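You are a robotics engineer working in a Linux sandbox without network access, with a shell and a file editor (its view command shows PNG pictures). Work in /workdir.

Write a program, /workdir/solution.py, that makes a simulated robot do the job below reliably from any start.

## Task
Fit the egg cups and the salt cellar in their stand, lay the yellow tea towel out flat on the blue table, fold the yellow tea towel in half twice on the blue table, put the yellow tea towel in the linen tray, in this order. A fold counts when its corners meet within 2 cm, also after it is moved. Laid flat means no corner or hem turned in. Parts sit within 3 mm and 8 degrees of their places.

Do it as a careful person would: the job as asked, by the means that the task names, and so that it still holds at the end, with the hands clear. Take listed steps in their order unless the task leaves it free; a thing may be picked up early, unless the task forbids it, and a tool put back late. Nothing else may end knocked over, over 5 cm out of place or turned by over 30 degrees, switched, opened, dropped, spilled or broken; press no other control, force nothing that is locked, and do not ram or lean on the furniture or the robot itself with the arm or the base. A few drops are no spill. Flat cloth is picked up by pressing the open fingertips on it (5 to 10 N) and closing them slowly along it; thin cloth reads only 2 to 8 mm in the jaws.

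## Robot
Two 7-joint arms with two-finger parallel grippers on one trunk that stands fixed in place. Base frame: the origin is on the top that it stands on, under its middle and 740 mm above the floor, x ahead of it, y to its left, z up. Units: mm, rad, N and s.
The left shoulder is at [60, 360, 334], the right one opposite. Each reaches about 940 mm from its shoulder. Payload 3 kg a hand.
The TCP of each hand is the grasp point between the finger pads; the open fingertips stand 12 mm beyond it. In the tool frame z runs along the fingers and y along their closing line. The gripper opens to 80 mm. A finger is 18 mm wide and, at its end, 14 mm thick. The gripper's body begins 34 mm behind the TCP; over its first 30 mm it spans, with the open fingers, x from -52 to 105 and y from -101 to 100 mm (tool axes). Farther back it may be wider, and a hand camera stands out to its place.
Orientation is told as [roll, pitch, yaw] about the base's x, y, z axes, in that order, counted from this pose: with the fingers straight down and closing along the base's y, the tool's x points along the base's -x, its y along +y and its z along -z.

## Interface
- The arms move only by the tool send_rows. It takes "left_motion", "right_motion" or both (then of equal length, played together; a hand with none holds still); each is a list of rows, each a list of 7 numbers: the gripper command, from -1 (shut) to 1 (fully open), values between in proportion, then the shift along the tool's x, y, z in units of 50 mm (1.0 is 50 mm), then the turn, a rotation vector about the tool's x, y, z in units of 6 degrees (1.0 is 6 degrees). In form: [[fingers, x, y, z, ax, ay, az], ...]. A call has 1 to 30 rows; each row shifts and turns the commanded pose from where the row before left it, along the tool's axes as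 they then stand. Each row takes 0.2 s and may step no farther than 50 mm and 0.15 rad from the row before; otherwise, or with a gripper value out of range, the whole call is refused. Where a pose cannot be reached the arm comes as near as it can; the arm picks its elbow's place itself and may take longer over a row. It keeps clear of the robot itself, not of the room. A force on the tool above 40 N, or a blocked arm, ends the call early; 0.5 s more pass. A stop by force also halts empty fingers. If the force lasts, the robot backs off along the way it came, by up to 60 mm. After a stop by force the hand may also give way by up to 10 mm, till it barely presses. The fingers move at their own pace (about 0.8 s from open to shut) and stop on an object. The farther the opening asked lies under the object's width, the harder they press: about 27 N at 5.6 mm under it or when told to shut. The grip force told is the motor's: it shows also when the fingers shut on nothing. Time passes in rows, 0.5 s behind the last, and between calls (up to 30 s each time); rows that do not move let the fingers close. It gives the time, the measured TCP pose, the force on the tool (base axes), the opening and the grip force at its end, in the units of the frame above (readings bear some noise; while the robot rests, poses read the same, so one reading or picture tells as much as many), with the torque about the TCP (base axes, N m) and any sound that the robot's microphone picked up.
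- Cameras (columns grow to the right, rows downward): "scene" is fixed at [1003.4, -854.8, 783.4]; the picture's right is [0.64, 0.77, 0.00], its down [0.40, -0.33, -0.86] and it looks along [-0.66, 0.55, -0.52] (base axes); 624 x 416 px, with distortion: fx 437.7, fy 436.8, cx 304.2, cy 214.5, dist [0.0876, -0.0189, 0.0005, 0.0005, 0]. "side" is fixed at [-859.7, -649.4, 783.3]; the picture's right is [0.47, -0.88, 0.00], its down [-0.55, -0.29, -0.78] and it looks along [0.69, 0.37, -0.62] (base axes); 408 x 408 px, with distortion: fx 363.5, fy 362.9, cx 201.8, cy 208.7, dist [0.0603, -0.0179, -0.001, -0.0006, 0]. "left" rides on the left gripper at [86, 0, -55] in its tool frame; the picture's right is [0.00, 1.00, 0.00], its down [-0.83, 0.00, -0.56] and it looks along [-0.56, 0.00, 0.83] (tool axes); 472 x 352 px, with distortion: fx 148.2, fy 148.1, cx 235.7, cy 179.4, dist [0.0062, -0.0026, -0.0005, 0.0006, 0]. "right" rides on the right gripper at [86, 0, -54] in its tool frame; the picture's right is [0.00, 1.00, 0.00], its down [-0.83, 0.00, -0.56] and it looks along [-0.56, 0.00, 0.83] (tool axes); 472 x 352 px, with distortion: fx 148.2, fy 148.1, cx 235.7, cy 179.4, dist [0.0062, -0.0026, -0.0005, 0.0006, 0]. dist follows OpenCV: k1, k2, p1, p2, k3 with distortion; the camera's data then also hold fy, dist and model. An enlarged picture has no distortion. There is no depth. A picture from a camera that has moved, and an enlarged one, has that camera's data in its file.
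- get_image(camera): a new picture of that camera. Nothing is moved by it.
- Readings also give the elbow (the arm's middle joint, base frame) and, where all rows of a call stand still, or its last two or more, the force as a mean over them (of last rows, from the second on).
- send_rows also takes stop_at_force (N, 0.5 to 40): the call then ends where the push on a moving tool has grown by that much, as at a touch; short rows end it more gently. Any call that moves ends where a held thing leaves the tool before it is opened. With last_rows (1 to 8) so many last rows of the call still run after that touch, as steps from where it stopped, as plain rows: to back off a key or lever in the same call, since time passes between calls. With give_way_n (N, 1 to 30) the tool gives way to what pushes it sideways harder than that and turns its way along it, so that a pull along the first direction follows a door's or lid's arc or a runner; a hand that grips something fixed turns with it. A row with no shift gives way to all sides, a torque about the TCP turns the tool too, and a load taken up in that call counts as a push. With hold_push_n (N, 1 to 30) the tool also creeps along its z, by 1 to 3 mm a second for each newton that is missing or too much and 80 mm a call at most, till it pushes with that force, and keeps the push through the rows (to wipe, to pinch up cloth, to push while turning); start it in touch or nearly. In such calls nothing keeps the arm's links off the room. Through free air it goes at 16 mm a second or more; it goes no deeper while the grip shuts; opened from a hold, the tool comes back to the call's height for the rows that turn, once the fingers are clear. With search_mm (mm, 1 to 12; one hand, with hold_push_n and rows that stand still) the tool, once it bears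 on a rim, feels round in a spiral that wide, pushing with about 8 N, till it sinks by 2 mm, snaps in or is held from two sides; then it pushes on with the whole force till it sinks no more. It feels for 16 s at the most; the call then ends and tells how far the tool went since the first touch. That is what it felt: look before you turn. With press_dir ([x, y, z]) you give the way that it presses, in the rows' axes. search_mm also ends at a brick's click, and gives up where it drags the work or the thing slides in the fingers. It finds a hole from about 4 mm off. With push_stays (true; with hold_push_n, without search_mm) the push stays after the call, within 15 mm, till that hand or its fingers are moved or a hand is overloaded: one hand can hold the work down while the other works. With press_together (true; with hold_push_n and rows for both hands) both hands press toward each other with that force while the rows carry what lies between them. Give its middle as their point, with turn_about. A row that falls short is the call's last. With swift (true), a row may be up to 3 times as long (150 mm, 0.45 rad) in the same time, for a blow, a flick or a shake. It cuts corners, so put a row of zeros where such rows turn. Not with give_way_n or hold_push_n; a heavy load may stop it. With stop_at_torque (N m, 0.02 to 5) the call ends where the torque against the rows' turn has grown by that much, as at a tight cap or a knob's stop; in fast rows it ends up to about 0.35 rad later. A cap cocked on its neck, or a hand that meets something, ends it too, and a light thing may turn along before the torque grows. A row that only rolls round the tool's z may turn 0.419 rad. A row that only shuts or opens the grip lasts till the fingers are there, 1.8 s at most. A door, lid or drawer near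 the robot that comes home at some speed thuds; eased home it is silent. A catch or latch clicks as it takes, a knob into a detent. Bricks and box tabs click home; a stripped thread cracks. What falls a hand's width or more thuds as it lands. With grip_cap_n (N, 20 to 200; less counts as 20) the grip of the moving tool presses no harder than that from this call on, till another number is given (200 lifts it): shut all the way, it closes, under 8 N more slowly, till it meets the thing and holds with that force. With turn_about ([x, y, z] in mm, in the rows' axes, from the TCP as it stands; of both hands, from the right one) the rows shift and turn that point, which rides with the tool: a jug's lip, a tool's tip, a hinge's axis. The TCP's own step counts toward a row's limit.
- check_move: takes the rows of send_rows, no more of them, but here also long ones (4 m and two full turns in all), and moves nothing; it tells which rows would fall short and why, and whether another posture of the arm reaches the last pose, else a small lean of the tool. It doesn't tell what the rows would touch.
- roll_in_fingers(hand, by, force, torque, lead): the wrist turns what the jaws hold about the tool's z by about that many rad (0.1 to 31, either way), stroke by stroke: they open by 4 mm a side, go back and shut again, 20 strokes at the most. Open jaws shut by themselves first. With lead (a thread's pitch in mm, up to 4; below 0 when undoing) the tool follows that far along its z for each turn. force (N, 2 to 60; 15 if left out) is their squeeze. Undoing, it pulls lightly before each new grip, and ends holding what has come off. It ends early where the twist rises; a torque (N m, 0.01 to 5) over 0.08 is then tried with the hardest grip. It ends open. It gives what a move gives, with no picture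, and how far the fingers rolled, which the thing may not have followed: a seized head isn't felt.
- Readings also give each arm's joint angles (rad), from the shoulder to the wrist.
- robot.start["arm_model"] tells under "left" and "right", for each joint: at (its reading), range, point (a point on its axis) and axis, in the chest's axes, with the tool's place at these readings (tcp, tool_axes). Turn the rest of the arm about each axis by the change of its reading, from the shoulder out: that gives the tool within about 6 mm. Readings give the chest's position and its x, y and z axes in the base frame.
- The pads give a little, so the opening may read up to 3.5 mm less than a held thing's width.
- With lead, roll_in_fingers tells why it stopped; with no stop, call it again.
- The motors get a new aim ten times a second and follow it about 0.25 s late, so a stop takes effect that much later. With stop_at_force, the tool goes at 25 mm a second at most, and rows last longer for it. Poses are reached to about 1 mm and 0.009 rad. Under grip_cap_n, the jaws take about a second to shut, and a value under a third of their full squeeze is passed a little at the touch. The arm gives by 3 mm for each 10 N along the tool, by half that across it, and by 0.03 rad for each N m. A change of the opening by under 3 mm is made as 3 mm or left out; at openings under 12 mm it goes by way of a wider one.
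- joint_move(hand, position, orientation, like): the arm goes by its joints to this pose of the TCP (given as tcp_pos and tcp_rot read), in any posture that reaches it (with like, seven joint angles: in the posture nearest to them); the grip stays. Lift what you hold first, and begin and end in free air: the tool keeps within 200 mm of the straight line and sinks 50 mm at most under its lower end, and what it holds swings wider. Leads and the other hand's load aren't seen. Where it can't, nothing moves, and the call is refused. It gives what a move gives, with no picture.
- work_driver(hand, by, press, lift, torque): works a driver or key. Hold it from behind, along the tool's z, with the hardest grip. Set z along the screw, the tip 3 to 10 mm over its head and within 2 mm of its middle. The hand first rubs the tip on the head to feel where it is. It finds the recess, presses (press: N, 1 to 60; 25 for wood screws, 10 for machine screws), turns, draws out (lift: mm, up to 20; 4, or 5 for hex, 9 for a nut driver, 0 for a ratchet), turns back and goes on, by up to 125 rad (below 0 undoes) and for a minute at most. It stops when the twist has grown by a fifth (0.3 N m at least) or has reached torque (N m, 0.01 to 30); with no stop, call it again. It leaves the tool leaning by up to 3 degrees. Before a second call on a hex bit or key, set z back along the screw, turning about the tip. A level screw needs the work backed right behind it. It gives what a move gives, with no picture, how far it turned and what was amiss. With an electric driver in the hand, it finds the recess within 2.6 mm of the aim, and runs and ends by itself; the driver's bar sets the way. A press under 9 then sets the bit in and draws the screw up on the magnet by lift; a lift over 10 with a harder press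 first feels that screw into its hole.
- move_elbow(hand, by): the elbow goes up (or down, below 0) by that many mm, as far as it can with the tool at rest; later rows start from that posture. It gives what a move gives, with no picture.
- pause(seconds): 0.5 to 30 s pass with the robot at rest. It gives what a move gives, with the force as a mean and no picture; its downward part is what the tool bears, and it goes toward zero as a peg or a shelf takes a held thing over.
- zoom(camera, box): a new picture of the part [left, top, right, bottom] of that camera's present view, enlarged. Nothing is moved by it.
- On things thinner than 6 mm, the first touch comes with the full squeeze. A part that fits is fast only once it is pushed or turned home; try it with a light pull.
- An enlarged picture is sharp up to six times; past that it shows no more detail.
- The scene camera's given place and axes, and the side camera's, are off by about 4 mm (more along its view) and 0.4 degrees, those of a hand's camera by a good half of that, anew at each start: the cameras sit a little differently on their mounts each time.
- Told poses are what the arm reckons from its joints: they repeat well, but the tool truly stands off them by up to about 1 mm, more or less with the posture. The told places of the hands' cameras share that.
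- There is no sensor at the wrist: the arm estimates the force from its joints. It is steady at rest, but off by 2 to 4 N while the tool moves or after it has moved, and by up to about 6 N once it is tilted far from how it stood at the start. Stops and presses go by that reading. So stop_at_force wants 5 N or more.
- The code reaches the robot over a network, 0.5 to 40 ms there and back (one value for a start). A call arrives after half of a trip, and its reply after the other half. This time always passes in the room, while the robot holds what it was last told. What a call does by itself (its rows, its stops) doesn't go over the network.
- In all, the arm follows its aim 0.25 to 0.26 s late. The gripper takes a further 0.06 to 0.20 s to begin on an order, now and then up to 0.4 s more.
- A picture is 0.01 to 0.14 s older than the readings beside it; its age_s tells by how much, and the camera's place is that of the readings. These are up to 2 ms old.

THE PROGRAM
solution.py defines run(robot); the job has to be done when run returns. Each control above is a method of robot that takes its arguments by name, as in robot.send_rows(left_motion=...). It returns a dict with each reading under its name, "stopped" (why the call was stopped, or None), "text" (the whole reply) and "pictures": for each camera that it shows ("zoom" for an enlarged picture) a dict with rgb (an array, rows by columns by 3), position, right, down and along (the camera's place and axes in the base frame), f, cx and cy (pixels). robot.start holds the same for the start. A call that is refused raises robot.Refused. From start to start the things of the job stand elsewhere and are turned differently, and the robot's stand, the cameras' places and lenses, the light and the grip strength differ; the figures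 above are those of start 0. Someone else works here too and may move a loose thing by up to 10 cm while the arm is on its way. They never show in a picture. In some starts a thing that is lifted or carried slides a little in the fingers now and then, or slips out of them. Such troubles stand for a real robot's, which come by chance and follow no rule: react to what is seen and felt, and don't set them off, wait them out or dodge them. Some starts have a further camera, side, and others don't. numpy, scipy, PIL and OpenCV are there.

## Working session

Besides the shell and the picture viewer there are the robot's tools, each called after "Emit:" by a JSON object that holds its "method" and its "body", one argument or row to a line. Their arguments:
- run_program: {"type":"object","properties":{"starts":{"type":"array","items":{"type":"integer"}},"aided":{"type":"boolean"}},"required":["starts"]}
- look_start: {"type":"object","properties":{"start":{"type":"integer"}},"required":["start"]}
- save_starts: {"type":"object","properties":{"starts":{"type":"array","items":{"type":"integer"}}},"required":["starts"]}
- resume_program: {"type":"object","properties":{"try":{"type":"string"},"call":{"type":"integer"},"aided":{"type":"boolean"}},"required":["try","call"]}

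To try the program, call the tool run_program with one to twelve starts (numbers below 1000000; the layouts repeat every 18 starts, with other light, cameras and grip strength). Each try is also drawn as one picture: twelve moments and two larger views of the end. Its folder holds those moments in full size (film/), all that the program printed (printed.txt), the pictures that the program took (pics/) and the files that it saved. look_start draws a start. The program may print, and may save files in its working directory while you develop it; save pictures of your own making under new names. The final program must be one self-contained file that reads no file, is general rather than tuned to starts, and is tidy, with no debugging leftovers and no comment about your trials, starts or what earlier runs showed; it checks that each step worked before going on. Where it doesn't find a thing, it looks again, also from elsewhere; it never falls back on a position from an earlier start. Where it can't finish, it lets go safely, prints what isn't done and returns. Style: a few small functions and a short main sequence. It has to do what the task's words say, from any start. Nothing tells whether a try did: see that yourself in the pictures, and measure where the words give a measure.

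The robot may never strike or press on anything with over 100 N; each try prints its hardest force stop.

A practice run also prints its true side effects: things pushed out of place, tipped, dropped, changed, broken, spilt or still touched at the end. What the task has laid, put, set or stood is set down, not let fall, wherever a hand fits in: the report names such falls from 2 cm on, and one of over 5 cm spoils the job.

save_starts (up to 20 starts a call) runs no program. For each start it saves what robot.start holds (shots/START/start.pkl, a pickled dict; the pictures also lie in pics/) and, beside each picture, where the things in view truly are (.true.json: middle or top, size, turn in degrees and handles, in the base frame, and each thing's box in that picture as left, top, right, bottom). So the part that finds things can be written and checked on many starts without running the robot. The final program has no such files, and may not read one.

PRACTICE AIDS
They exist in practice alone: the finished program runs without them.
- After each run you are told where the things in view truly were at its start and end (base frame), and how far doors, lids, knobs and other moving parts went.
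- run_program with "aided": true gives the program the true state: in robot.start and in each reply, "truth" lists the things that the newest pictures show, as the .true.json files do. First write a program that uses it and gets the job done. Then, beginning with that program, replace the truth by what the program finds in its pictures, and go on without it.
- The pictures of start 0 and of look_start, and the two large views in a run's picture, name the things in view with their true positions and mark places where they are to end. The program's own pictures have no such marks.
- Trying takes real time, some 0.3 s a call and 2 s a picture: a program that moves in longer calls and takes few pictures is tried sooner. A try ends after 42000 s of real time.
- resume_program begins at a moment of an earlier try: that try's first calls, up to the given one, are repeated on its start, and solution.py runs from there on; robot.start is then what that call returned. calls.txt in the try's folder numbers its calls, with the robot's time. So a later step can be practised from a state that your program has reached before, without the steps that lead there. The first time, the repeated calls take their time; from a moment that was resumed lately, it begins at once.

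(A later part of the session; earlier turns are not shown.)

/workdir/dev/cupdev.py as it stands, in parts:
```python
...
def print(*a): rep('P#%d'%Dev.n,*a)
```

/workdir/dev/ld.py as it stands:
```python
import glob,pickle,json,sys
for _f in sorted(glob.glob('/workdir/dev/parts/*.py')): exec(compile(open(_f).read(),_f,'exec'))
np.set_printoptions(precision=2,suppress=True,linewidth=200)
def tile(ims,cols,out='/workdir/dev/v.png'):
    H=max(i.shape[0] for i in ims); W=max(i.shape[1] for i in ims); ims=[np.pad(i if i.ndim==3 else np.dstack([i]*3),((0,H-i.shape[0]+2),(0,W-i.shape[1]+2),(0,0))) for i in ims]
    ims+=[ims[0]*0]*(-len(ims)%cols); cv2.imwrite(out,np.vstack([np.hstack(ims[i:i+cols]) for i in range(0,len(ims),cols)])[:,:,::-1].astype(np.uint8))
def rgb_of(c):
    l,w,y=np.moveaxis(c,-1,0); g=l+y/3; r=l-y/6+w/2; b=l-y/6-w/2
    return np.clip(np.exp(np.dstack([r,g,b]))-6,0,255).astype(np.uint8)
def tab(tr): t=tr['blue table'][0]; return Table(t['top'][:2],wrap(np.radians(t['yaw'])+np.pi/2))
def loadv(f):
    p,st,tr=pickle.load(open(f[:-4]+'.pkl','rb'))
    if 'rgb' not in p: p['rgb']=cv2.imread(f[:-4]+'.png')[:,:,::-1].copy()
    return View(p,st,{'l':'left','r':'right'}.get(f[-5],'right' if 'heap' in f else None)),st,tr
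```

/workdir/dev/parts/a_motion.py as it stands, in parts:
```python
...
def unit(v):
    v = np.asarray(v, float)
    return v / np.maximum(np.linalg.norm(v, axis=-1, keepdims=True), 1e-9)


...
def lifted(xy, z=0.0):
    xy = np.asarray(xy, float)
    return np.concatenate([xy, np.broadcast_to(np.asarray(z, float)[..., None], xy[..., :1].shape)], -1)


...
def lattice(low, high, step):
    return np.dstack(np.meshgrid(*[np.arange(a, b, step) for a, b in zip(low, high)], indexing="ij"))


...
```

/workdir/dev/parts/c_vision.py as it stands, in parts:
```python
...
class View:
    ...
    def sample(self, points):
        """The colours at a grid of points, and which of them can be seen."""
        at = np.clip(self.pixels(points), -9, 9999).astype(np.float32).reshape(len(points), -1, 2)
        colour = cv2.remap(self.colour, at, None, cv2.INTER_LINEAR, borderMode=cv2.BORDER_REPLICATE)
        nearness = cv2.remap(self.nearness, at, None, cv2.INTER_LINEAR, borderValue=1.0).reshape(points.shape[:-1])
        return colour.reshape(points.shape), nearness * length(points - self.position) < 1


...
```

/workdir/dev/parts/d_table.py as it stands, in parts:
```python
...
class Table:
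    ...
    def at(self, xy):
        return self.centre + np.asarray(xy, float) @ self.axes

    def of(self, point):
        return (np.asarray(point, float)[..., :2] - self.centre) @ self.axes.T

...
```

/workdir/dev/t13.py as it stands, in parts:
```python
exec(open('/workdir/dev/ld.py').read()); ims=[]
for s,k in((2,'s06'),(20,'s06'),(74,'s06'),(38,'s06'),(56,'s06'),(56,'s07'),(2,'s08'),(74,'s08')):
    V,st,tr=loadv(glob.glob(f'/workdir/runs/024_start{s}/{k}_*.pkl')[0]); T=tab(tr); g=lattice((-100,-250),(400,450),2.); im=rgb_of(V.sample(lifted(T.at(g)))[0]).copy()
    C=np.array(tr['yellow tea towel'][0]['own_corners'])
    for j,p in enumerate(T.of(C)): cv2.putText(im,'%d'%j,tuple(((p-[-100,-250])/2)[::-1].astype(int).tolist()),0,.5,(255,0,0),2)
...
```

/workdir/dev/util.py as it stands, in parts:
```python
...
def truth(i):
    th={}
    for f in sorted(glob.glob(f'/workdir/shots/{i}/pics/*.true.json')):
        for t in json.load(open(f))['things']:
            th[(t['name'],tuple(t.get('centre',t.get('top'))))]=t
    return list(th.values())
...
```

```bash
cd /workdir/dev; cat > tv.py <<'E'
# tv.py run:start:from-to ... -> rectified top views of the surveys
exec(open('/workdir/dev/ld.py').read()); import re,util
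ims=[]; step=float(sys.argv[2])
for a in sys.argv[3:]:
    r,s,rg=a.split(':'); R='/workdir/runs/%s_start%s/'%(r,s); ranges=[[int(x) for x in (q+'-'+q).split('-')[:2]] for q in rg.split(',')]; L=[(int(m[1]),m[2]) for m in re.finditer(r'^#(\d+) (s\d+_\S+_[lr])$',open(R+'log.txt').read(),re.M)]
    T=tab({t['name']:[t] for t in util.truth(int(s)%18)}); groups=[]
    for n,f in L:
        if groups and groups[-1][-1][0]==n-1: groups[-1].append((n,f))
        else: groups.append([(n,f)])
    for G in groups:
        if not any(lo<=n<=hi for lo,hi in ranges for n,_ in G) or 'tray' in G[0][1] and 'load' not in G[0][1]: continue
        g=lattice((-60,-230),(400,430),step); tot=0; W=1e-12
        for n,f in G:
            V,st,tr=loadv(R+f+'.png'); P=lifted(T.at(g)); c,seen=V.sample(P); w=(seen*unit(V.position-P)[...,2]**30)[...,None]; tot=tot+w*rgb_of(c); W=W+w
        im=(tot/W).astype(np.uint8).copy(); C=np.array(tr['yellow tea towel'][0]['own_corners'])
        for j,p in enumerate(T.of(C)):
            q=tuple(((p-[-60,-230])/step)[::-1].astype(int).tolist()); cv2.circle(im,q,1,(255,0,0),-1); cv2.putText(im,'%d'%j,(q[0]+3,q[1]),0,.35,(255,0,0),1)
        cv2.putText(im,'%s #%d'%(s,G[-1][0]),(2,12),0,.45,(255,255,255),1); ims.append(im)
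tile(ims,int(sys.argv[1])); print(len(ims))
E
python3 tv.py 6 2.8 029:108:285-455 029:109:205-256 029:116:170-240 029:117:210-283
```

```text
20
```

View /workdir/dev/v.png

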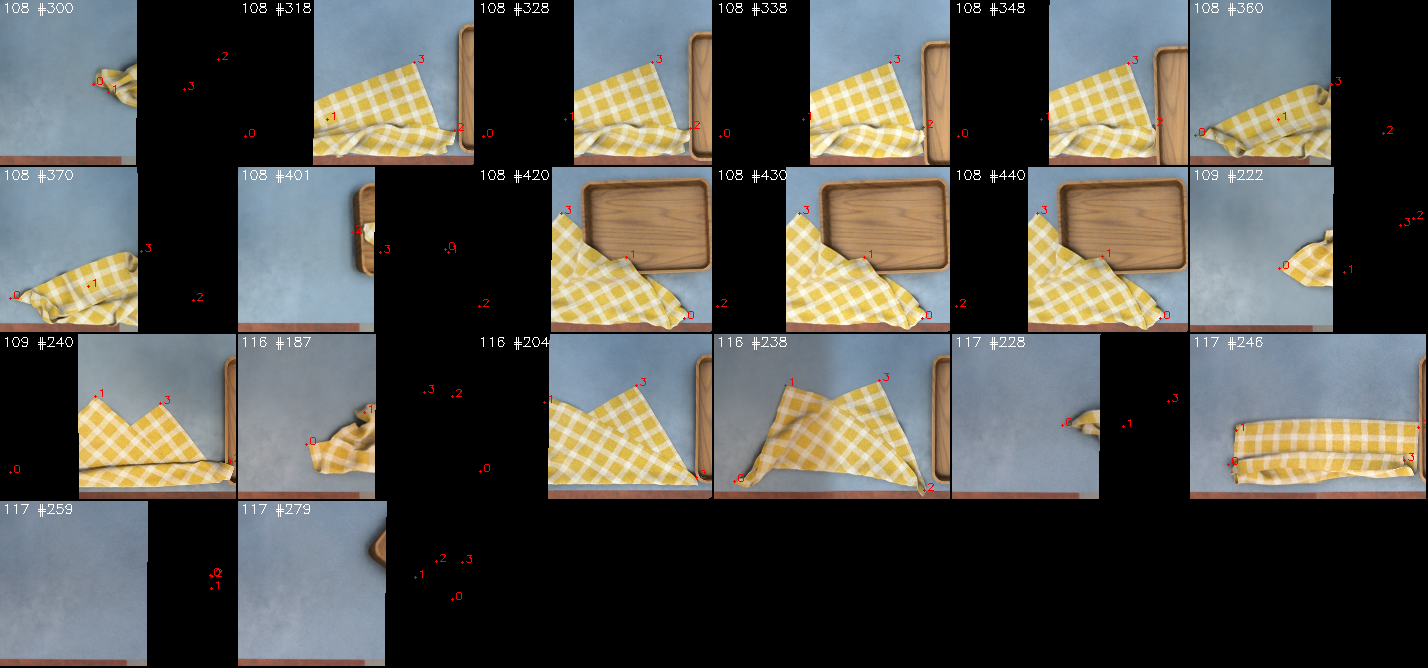

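```bash
cd /workdir/dev; sed -i 's/(s\\d+_\\S+_\[lr\])/(s\\d+_\\S*_[lr])/' tv.py; python3 tv.py 5 2.3 029:113:255-456 029:111:370-420 029:115:260-298
```

```text
18
```

View /workdir/dev/v.png

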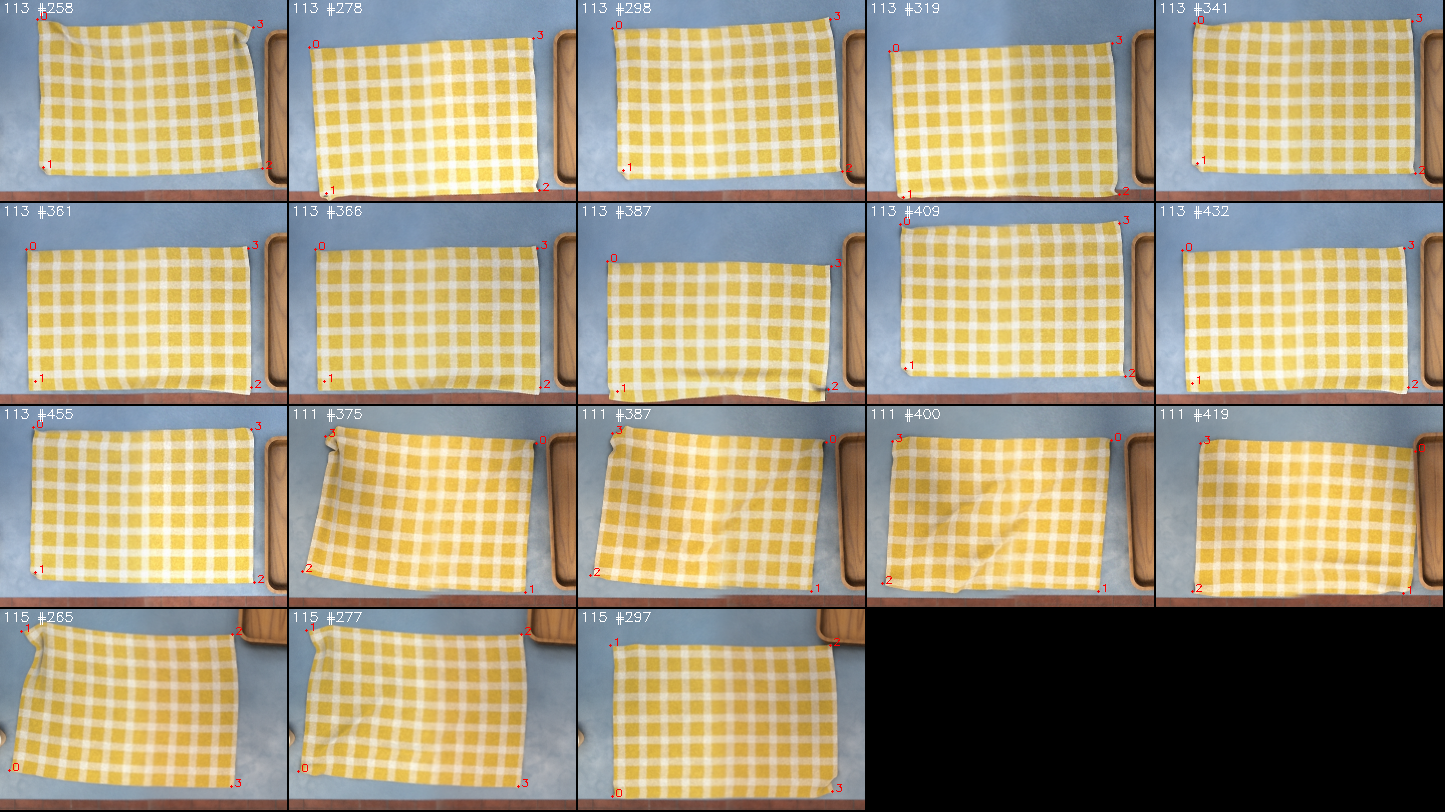

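```bash
cd /workdir/dev; wc -l parts/*.py *.py; cat parts/f2_towel.py
```

```text
   202 parts/a_motion.py
    99 parts/b_arm.py
   130 parts/c_vision.py
   124 parts/d_table.py
   134 parts/e1_reach.py
   131 parts/e2_parts.py
   219 parts/e3_fit.py
    66 parts/f1_tray.py
   398 parts/f2_towel.py
    38 parts/g_main.py
    10 cat.py
    18 clothdev.py
    19 cupdev.py
    67 devlib.py
    27 e1.py
    28 e10.py
    28 e11.py
    33 e12.py
    46 e13.py
    54 e14.py
    47 e15.py
    26 e16.py
    23 e17.py
    25 e18.py
    10 e19.py
    17 e2.py
    47 e20.py
    25 e21.py
    43 e22.py
    20 e23.py
     5 e24.py
    25 e25.py
    17 e3.py
    30 e4.py
    81 e5.py
    33 e6.py
    24 e7.py
    34 e8.py
    26 e9.py
     1 k.py
    27 lay.py
    14 ld.py
    72 lib0.py
    13 m1.py
    45 mock.py
    18 mont.py
    11 o.py
     4 p_common.py
    34 place.py
     6 sub.py
    32 sweep.py
     6 sweep2.py
     8 t1.py
    10 t10.py
    10 t11.py
    12 t12.py
     7 t13.py
    15 t14.py
    12 t2.py
     9 t3.py
    22 t4.py
     8 t5.py
    16 t6.py
    17 t7.py
    12 t8.py
    15 t9.py
     9 t9b.py
    19 t_col.py
    12 t_h.py
    23 t_ik.py
    20 t_o.py
    10 t_v.py
    19 tv.py
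    25 util.py
    74 x_common.py
   157 y_common.py
    27 z_common.py
  3280 total


# ---------------------------------------------------------------- seeing the towel

TOWEL = np.array([350.0, 505.0])
FRONT, MIDDLE = TABLE_HALF[0], 100.0


class Patch:
    """The points of the table's frame that the towel covers."""

    def __init__(self, grid, mask, colour):
        self.points = grid[mask]
        self.area = mask.sum() * (grid[1, 0, 0] - grid[0, 0, 0]) ** 2
        if self.area < 1500:
            raise Trouble("the towel is not to be seen")
        self.edge = grid[mask & ~ndimage.binary_erosion(mask)]
        self.corners = np.array([self.farthest(way) for way in QUARTERS])
        self.size = abs(self.corners - self.corners[[1, 0, 3, 2]]).mean(0), abs(self.corners - self.corners[::-1]).mean(0)
        self.size = length(np.array(self.size))
        slope = np.dot(np.dstack(np.gradient(ndimage.gaussian_filter(colour[..., 1], 1)))[mask], [1, 1j])
        self.weave = slope ** 4 / np.maximum(abs(slope), 1e-6) ** 2

    def farthest(self, way):
        return self.edge[np.argmax(self.edge @ np.asarray(way, float))]

    def inward(self, tip):
        return unit(self.points[length(self.points - tip) < 50].mean(0) - tip)

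    def runs_along(self, point, way):
        """How well the checks round a point run along that way."""
        return (self.weave[length(self.points - point) < 50].sum() * np.exp(-4j * angle_of(way))).real

    def misfit(self, size):
        """How far the corners (near left, far left, far right, near right) lie from those of such a rectangle."""
        corners, ideal = self.corners - self.corners.mean(0), QUARTERS * size / 2
        turn = np.arctan2((across(ideal) * corners).sum(), (ideal * corners).sum())
        return length(turned(ideal, turn) - corners).max()

    def is_flat(self):
        return self.misfit(TOWEL) < 11 and self.area > 0.96 * TOWEL.prod()


def towel_on_table(rig, table, hands=HANDS):
    """The towel, as those hands see it from where they are."""
    views = []
    for h in hands:
        y = table.of(rig.aim[h])[1]
        field = [(x, y + SIDE[h] * dy) for x in (-110, 400) for dy in (-215, 150)]
        views.append(look(rig, h, lifted(table.at(field))))
    grid = lattice((-160, -330), (FRONT - 1, 560), 2.0)
    colour, seen = top_view(views, lifted(table.at(grid)))
    free = seen & (inside(grid, *table.tray, TRAY_HALF) < -5) & (inside(table.at(grid), *table.stand, STAND.half) < -8)
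    yellow = (free & (colour[..., 1] > 0.6) & (colour[..., 2] > 0.25)).astype(np.uint8)
    cloth = (free & (colour[..., 1] > 0.25)).astype(np.uint8) & cv2.dilate(yellow, disc(14))
    return Patch(grid, main_part(cv2.morphologyEx(cloth, cv2.MORPH_OPEN, disc(1)), yellow), colour)


def survey(rig, table, hands=HANDS, middle=MIDDLE):
    """Looks down on the towel from over its two ends."""
    lift(rig, table, hands, 130)
    goals = {h: table.pose(h, (190, middle + 215 * SIDE[h]), 300, -SIDE[h] * np.pi / 2) for h in hands}
    for h in hands:
        if length(rig.aim[h][:2] - goals[h][:2]) > 450:
            hover(rig, table, h, table.of(goals[h]), 300, -SIDE[h] * np.pi / 2)
    rig.go({h: [goal] for h, goal in goals.items()})
    rig.raise_elbows(hands)
    for h in hands:
        straighten(rig, table, h)
    return towel_on_table(rig, table, hands)


def towel_in_heap(rig, table):
    """The towel as the right hand sees it beside the table."""
    grid = lattice((-400, -1300), (420, -450), 3.0)
    colour, seen = look(rig, "right").sample(lifted(table.at(grid), 6.0))
    colour = colour - np.median(colour[seen], axis=0) * [0, 1, 1]
    yellow = (seen & (colour[..., 1] > 0.05) & (colour[..., 2] > 0.2)).astype(np.uint8)
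    yellow = cv2.morphologyEx(yellow, cv2.MORPH_OPEN, disc(1))
    return Patch(grid, main_part(cv2.morphologyEx(yellow, cv2.MORPH_CLOSE, disc(6)), yellow), colour)


# ---------------------------------------------------------------- handling the towel

def pinch(rig, table, spots, opening, layers=1, force=5.0, roll=0.0, sweep=0.0, wary=False):
    """Presses the open fingertips on the cloth, closes them slowly and lifts it a little. Tells whether that worked.

    Each hand has a spot: its point, and the way along which it closes. With roll, the finger that this way
    points from is the lower one; with sweep, the other one does that much more of the closing.
    """
    poses, drift = {}, {}
    for h, (point, way) in spots.items():
        yaw = wrap(angle_of(way) + np.pi / 2, rig.aim[h][3] - table.angle, np.pi)
        poses[h] = table.pose(h, point, 15, yaw)
        poses[h][2] = tip_drop(poses[h]) + 2.5 + 1.2 * layers
        poses[h][4:] += roll * way @ table.axes
        drift[h] = sweep / 2 * way @ table.axes
        rig.opening[h] = opening
    rig.go({h: [shifted(p, dz=85)] for h, p in poses.items()})
    rig.raise_elbows(poses)
    if wary:
        rig.move({h: [p] for h, p in poses.items()}, stop_at_force=10.0)
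    else:
        rig.go({h: [shifted(p, dz=25)] for h, p in poses.items()}, step=20.0)
        rig.move({h: [p] for h, p in poses.items()}, step=6.0)
    widths = [opening] * 4 + [*np.linspace(opening, 12, int(opening / 4) - 2), 0, 0]
    jolted = rig.jaws(dict.fromkeys(poses, widths), drift, hold_push_n=force)
    rig.opening.update({h: max(rig.width(h), 20.0) if jolted else 0.0 for h in poses})
    rig.rise(poses, 40)
    return all(rig.holds(h) for h in poses)


def pinch_tip(rig, table, hand, patch, tip, depth=22.0, opening=50.0):
    """Takes a pointed end of the towel between the fingers."""
    inward = patch.inward(tip)
    point = tip + depth * inward
    rig.opening[hand] = opening
    rig.go({hand: [table.pose(hand, point, 130, table.facing(hand, point, angle_of(inward)))]})
    return pinch(rig, table, {hand: (point, across(inward))}, opening)


def take_tip(rig, table, hand, way, depth, opening, patch=None, middle=MIDDLE):
    """Takes the end of the towel that lies farthest along a way, a little deeper after each miss."""
    for attempt in range(4):
        patch = patch if patch and not attempt else survey(rig, table, [hand], middle)
        if pinch_tip(rig, table, hand, patch, patch.farthest(way), depth + 4 * attempt, opening):
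            return
        let_go(rig, table, [hand])
    raise Trouble("a corner of the towel cannot be picked up")


def hold(rig, table):
    """The middle, the span and the turn of the line between the hands."""
    left, right = table.of(rig.aim["left"]), table.of(rig.aim["right"])
    return (left + right) / 2, length(left - right), wrap(angle_of(left - right) - np.pi / 2)


def check_hold(rig, hands=HANDS):
    if not all(rig.holds(h) for h in hands):
        raise Trouble("the towel slipped out of the fingers")


def stretch(rig, table, most):
    """Draws the hands apart till the towel is taut. Tells their span."""
    centre, span, turn = hold(rig, table)
    z = rig.aim["left"][2]
    rig.move({h: [p] for h, p in table.pair(centre, span + 10, z, turn).items()}, step=3.0)
    rig.move({h: [p] for h, p in table.pair(centre, most, z, turn).items()}, step=10.0, stop_at_force=6.0)
    check_hold(rig)
    return hold(rig, table)[1]


def lay(rig, table, span, profile, y=MIDDLE, step=32.0):
    """Takes the hands, side by side, through a list of x and z."""
    follow(rig, [table.pair(np.array([x, y]), span, z) for x, z in profile], step)
    check_hold(rig)


def let_go(rig, table, hands=HANDS, opening=40.0, away=(0.0, 0.0)):
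    """Lowers the hands that hold the towel, opens them, draws them away and lifts them."""
    held = [h for h in hands if rig.holds(h) and rig.aim[h][2] > 46]
    if held:
        rig.go({h: [np.r_[p[:3], rig.aim[h][3], p[4:]]] for h in held
                for p in [table.pose(h, table.of(rig.aim[h]), 45, rig.aim[h][3] - table.angle)]}, step=30.0)
    rig.grip(hands, opening)
    if any(away):
        rig.shift(hands, *np.array(away) @ table.axes, 15, step=24.0)
    lift(rig, table, hands, 130)


# ---------------------------------------------------------------- laying the towel out

def fetch_towel(rig, table):
    """Takes the towel from its heap, by the end that is nearest to the blue table, and draws it onto that."""
    hand = "right"
    foot = table.of(SHOULDER[hand])
    for attempt in range(6):
        spot = np.array([20.0 - 60 * (attempt % 3), -830.0])
        if not hover(rig, table, hand, spot, 330, angle_of(spot - foot)):
            continue
        heap = towel_in_heap(rig, table)
        from_middle = heap.edge - heap.points.mean(0)
        awkward = np.maximum(0, abs(length(heap.edge - foot) - 450) - 220)
        tip = heap.edge[np.argmax(length(from_middle) + 0.6 * from_middle @ unit((1.0, 1.0)) - 3 * awkward)]
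        inward = heap.inward(tip)
        point = tip + (24 + 8 * attempt) * inward
        radial = angle_of(point - foot)
        yaw = radial + np.clip(wrap(angle_of(inward) - radial, 0, np.pi), -0.6, 0.6)
        rig.go({hand: [table.pose(hand, point, 170, yaw)]})
        if pinch(rig, table, {hand: (point, across(heading(yaw)))}, 56.0, layers=2, wary=True) and carry_over(rig, table):
            return let_go(rig, table, [hand], 80.0, (-45.0, 0.0))
        rig.grip([hand], 56.0)
        lift(rig, table, [hand], 200)
    raise Trouble("the towel cannot be picked up")


def carry_over(rig, table):
    """Lifts the towel clear of everything, and draws it over the front edge. Tells whether it came off its heap."""
    hand = "right"
    out, radius = heading(bearing(hand, rig.aim[hand])), length(rig.aim[hand][:2] - SHOULDER[hand][:2])
    lift(rig, table, [hand], 200)
    rig.go({hand: [pose(SHOULDER[hand][:2] + out * r, z, rig.aim[hand][3], out * lean)
                   for r, z, lean in ((max(340, radius - 60), 480, 0.1), (400, 740, 0.5))]})
    if not rig.holds(hand):
        return False
    rig.raise_elbows([hand])
    swing(rig, hand, table.pose(hand, (FRONT + 45, -70), 700, 1.2, True), 440, 750)
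    rig.go({hand: [table.pose(hand, xy, z, 1.2, z > 100) for xy, z in
                   (((FRONT + 55, 120), 450), ((FRONT + 50, 150), 330), ((60, 50), 300), ((25, 40), 130))]}, step=42.0)
    check_hold(rig, [hand])
    return True


def hold_diagonal(rig, table, patch, way):
    """Gets two opposite corners into the hands: the lowest point of the hanging towel is always a corner."""
    way = way or patch.edge[np.argmax(length(patch.edge - patch.points.mean(0)))] - patch.points.mean(0)
    for _ in range(4):
        rig.go({"right": [table.pose("right", (230, -260), 330, np.pi / 2, True)]})
        take_tip(rig, table, "left", way, 22.0, 50.0, patch, 0.0)
        lift(rig, table, ["left"], 150)
        rig.go({"left": [table.pose("left", xy, z, -1.0, True) for xy, z in (((200, 60), 480), ((230, -40), 670))]})
        rig.raise_elbows(["left"])
        rig.go({"left": [table.pose("left", xy, z, -1.0, True) for xy, z in (((235, -50), 610), ((130, 350), 340))]}, 40.0)
        check_hold(rig, ["left"])
        take_tip(rig, table, "right", (0.25, -1.0), 22.0, 50.0)
        lift(rig, table, ["right"], 120)
        follow(rig, [table.pair(np.array([190.0, MIDDLE]), 380, 340)])
        rig.raise_elbows()
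        span = stretch(rig, table, 585)
        if span > 540:
            return span
        lay(rig, table, span - 20, [(90, 300), (300, 110)])
        let_go(rig, table)
        patch, way = survey(rig, table), (-1.0, 0.0)
    raise Trouble("two opposite corners of the towel cannot be got")


def drop_end(rig, table, hand):
    rig.shift([hand], *np.array([-10.0, -25.0 * SIDE[hand]]) @ table.axes, -25)
    let_go(rig, table, [hand])


def hold_long_edge(rig, table, span):
    """Lays the towel down as it hangs from its diagonal, and takes the upper of its two flaps by the long edge."""
    lay(rig, table, span - 12, [(80, 310), (90, 265), (210, 170), (325, 75)])
    rig.raise_elbows()
    drop_end(rig, table, "left")
    patch = survey(rig, table, ["left"], 40.0)
    ways = {h: (-0.9, 0.45 * SIDE[h]) for h in HANDS}
    tips = {h: patch.farthest(ways[h]) for h in HANDS}
    ends = {"left": patch.farthest((0.3, 1.0)), "right": table.of(rig.aim["right"])}
    overlap = (tips["left"] + tips["right"]) / 2 + [150, 0]
    if max(HANDS, key=lambda h: patch.runs_along(overlap, ends[h] - tips[h])) == "left":
        take_tip(rig, table, "left", ways["left"], 33.0, 44.0, patch, 40.0)
    else:
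        take_tip(rig, table, "left", (0.3, 1.0), 22.0, 50.0, patch)
        drop_end(rig, table, "right")
        take_tip(rig, table, "right", ways["right"], 33.0, 44.0)
    check_hold(rig)


def lay_out(rig, table, inward):
    """Lets the towel hang from the long edge between the hands, and lays it down by drawing it along."""
    lift(rig, table, HANDS, 90)
    follow(rig, [table.pair(np.array([200.0, MIDDLE]), min(hold(rig, table)[1], 430), 390)])
    rig.raise_elbows()
    span = stretch(rig, table, 500) - 4
    if span < 420:
        raise Trouble("the hands do not hold the long edge of the towel")
    if inward:
        lay(rig, table, span, [(FRONT + 50, 390), (FRONT + 50, 190), (FRONT - 15, 165), (85, 60), (40, 30), (25, 22)])
    else:
        lay(rig, table, span, [(0, 390), (-20, 355), (35, 318), (310, 50), (340, 22)])
    smooth_out(rig, table, np.array([-1.0 if inward else 1.0, 0.0]))


def smooth_out(rig, table, way):
    """Lets go of the corners so that their hems come to lie outward."""
    way = way @ table.axes
    rig.move({h: [np.r_[rig.aim[h][:2], tip_drop(rig.aim[h]) + 2, rig.aim[h][3:]]] for h in HANDS}, step=2.0)
    rig.jaws({h: [14, 23, 32, 41, 50] for h in HANDS}, dict.fromkeys(HANDS, way / 2))
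    rig.rise(HANDS, 30)


def pinch_corners(rig, table, patch, far):
    """Takes the two near or the two far corners."""
    for attempt in range(4):
        ends = dict(zip(HANDS, patch.corners[[1, 2] if far else [0, 3]]))
        along = unit(ends["right"] - ends["left"])
        inward = across(along) * (-1 if far else 1)
        spots = {h: (ends[h] + SIDE[h] * along * (13 + 4 * attempt) + inward * 21, inward) for h in HANDS}
        rig.go({h: [table.pose(h, spots[h][0], 130, angle_of(along * SIDE[h]))] for h in HANDS})
        if pinch(rig, table, spots, 50.0 + 2 * attempt, roll=0.025):
            return
        let_go(rig, table)
        patch = survey(rig, table)
    raise Trouble("the corners of the towel cannot be picked up")


def flatten(rig, table, patch, way):
    """Lays the towel out flat, however it lies on the table."""
    far = True
    if patch.area < 0.6 * TOWEL.prod():
        hold_long_edge(rig, table, hold_diagonal(rig, table, patch, way))
        lay_out(rig, table, True)
        patch = survey(rig, table)
    for _ in range(5):
        if patch.is_flat() or patch.area < 0.6 * TOWEL.prod():
            break
        pinch_corners(rig, table, patch, far)
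        lay_out(rig, table, not far)
        patch, far = survey(rig, table), not far
    if not patch.is_flat():
        raise Trouble("the towel does not lie flat")
    return patch


# ---------------------------------------------------------------- folding the towel and putting it away

def pinch_middle(rig, table, patch, layers, attempt, force=5.0):
    """Takes the towel by the line that halves it, with the left hand near and the right one far."""
    near, far = patch.corners[[0, 3]].mean(0), patch.corners[[1, 2]].mean(0)
    way = unit(far - near)
    near, far = near + way * (14 * layers + 3 * attempt), far - way * (14 + 3 * attempt)
    follow(rig, [table.pair((near + far) / 2, max(length(far - near), 260), 200, turn) for turn in (0.4, 0.8, 1.2, 1.57)])
    spots = {"left": (near, across(way)), "right": (far, across(way))}
    return pinch(rig, table, spots, (58.0 if layers == 1 else 80.0) - 6 * (attempt % 2), layers, force)


def lay_hanging(rig, table, drop):
    """Lifts the towel, which hangs that far, out beyond the front edge and draws it in over that."""
    centre, span, turn = hold(rig, table)
    follow(rig, [table.pair(centre, span + 2, z, turn) for z in (drop / 2, drop + 45)])
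    rig.raise_elbows()
    out, end = np.array([FRONT + 50, MIDDLE]), FRONT - drop - 5
    follow(rig, [table.pair(centre + (out - centre) * k * k, span + 2, drop + 45, turn * (1 - k))
                 for k in np.linspace(0, 1, 7)[1:]], 40.0)
    rig.raise_elbows()
    check_hold(rig)
    lay(rig, table, span + 2, [(FRONT + 50, drop * 0.55), (FRONT - 10, drop * 0.45), (end + 70, 55), (end + 20, 30), (end, 22)], step=28.0)


def release_fold(rig, table):
    """Opens the fingers and strokes the fold down flat."""
    rig.grip(HANDS, 22.0)
    rig.shift(HANDS, *np.array([-45.0, 0.0]) @ table.axes, -2, step=12.0)
    lift(rig, table, HANDS, 90)


def fold(rig, table, patch, layers):
    """Folds the towel, which has that many layers, in half. The fold ends as its near edge."""
    size = patch.size[::-1] / [2, 1]
    for attempt in range(4):
        if pinch_middle(rig, table, patch, layers, attempt):
            break
        let_go(rig, table)
        patch = survey(rig, table)
    else:
        raise Trouble("the towel cannot be picked up by its middle")
    lay_hanging(rig, table, size[0])
    release_fold(rig, table)
    patch = survey(rig, table)
    if patch.misfit(size) > 12:
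        raise Trouble("the corners of the folded towel do not meet")
    return patch


def pinch_fold(rig, table, patch, layers, depth=34.0, opening=42.0, force=5.0, sweep=1.0, roll=None):
    """Takes the folded towel by the ends of its fold, which is its near edge."""
    along = unit(patch.corners[3] - patch.corners[0])
    inward = across(along)
    spots = {}
    for h, corner, inset in zip(HANDS, patch.corners[[0, 3]], (26, -14)):
        point = corner + along * inset
        beside = patch.edge[abs((patch.edge - point) @ along) < 10]
        spots[h] = (point + inward * (((beside - point) @ inward).min() + depth - opening / 2), inward)
    rig.go({h: [table.pose(h, spots[h][0], 130, angle_of(along * SIDE[h]))] for h in HANDS})
    return pinch(rig, table, spots, opening, layers, force, 1.2 * layers / 54 if roll is None else roll, sweep)


def load_tray(rig, table, patch):
    """Brings the tray up behind the folded towel and draws that in over the rim."""
    along = unit(patch.corners[0] - patch.corners[3])
    beside = np.r_[patch.corners[[0, 3]].mean(0) + across(along) * (TRAY_HALF[1] + 38), angle_of(along)]
    slide_tray(rig, table, (170.0, 480.0, np.pi / 2), (70.0, 410.0, np.pi / 2), beside)
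    for _ in range(4):
        if pinch_fold(rig, table, survey(rig, table), 4):
            break
        let_go(rig, table, opening=24.0)
    else:
        raise Trouble("the folded towel cannot be picked up")
    centre, angle = table.tray
    span = hold(rig, table)[1] + 2
    follow(rig, [table.pair(centre + turned((0.0, inward), angle), span, z, angle - np.pi / 2)
                 for inward, z in ((-140, 85), (-80, 95), (20, 70), (60, 45), (78, 28))], 20.0)
    check_hold(rig)
    rig.grip(HANDS, 22.0)
    rig.rise(HANDS, 100)
```

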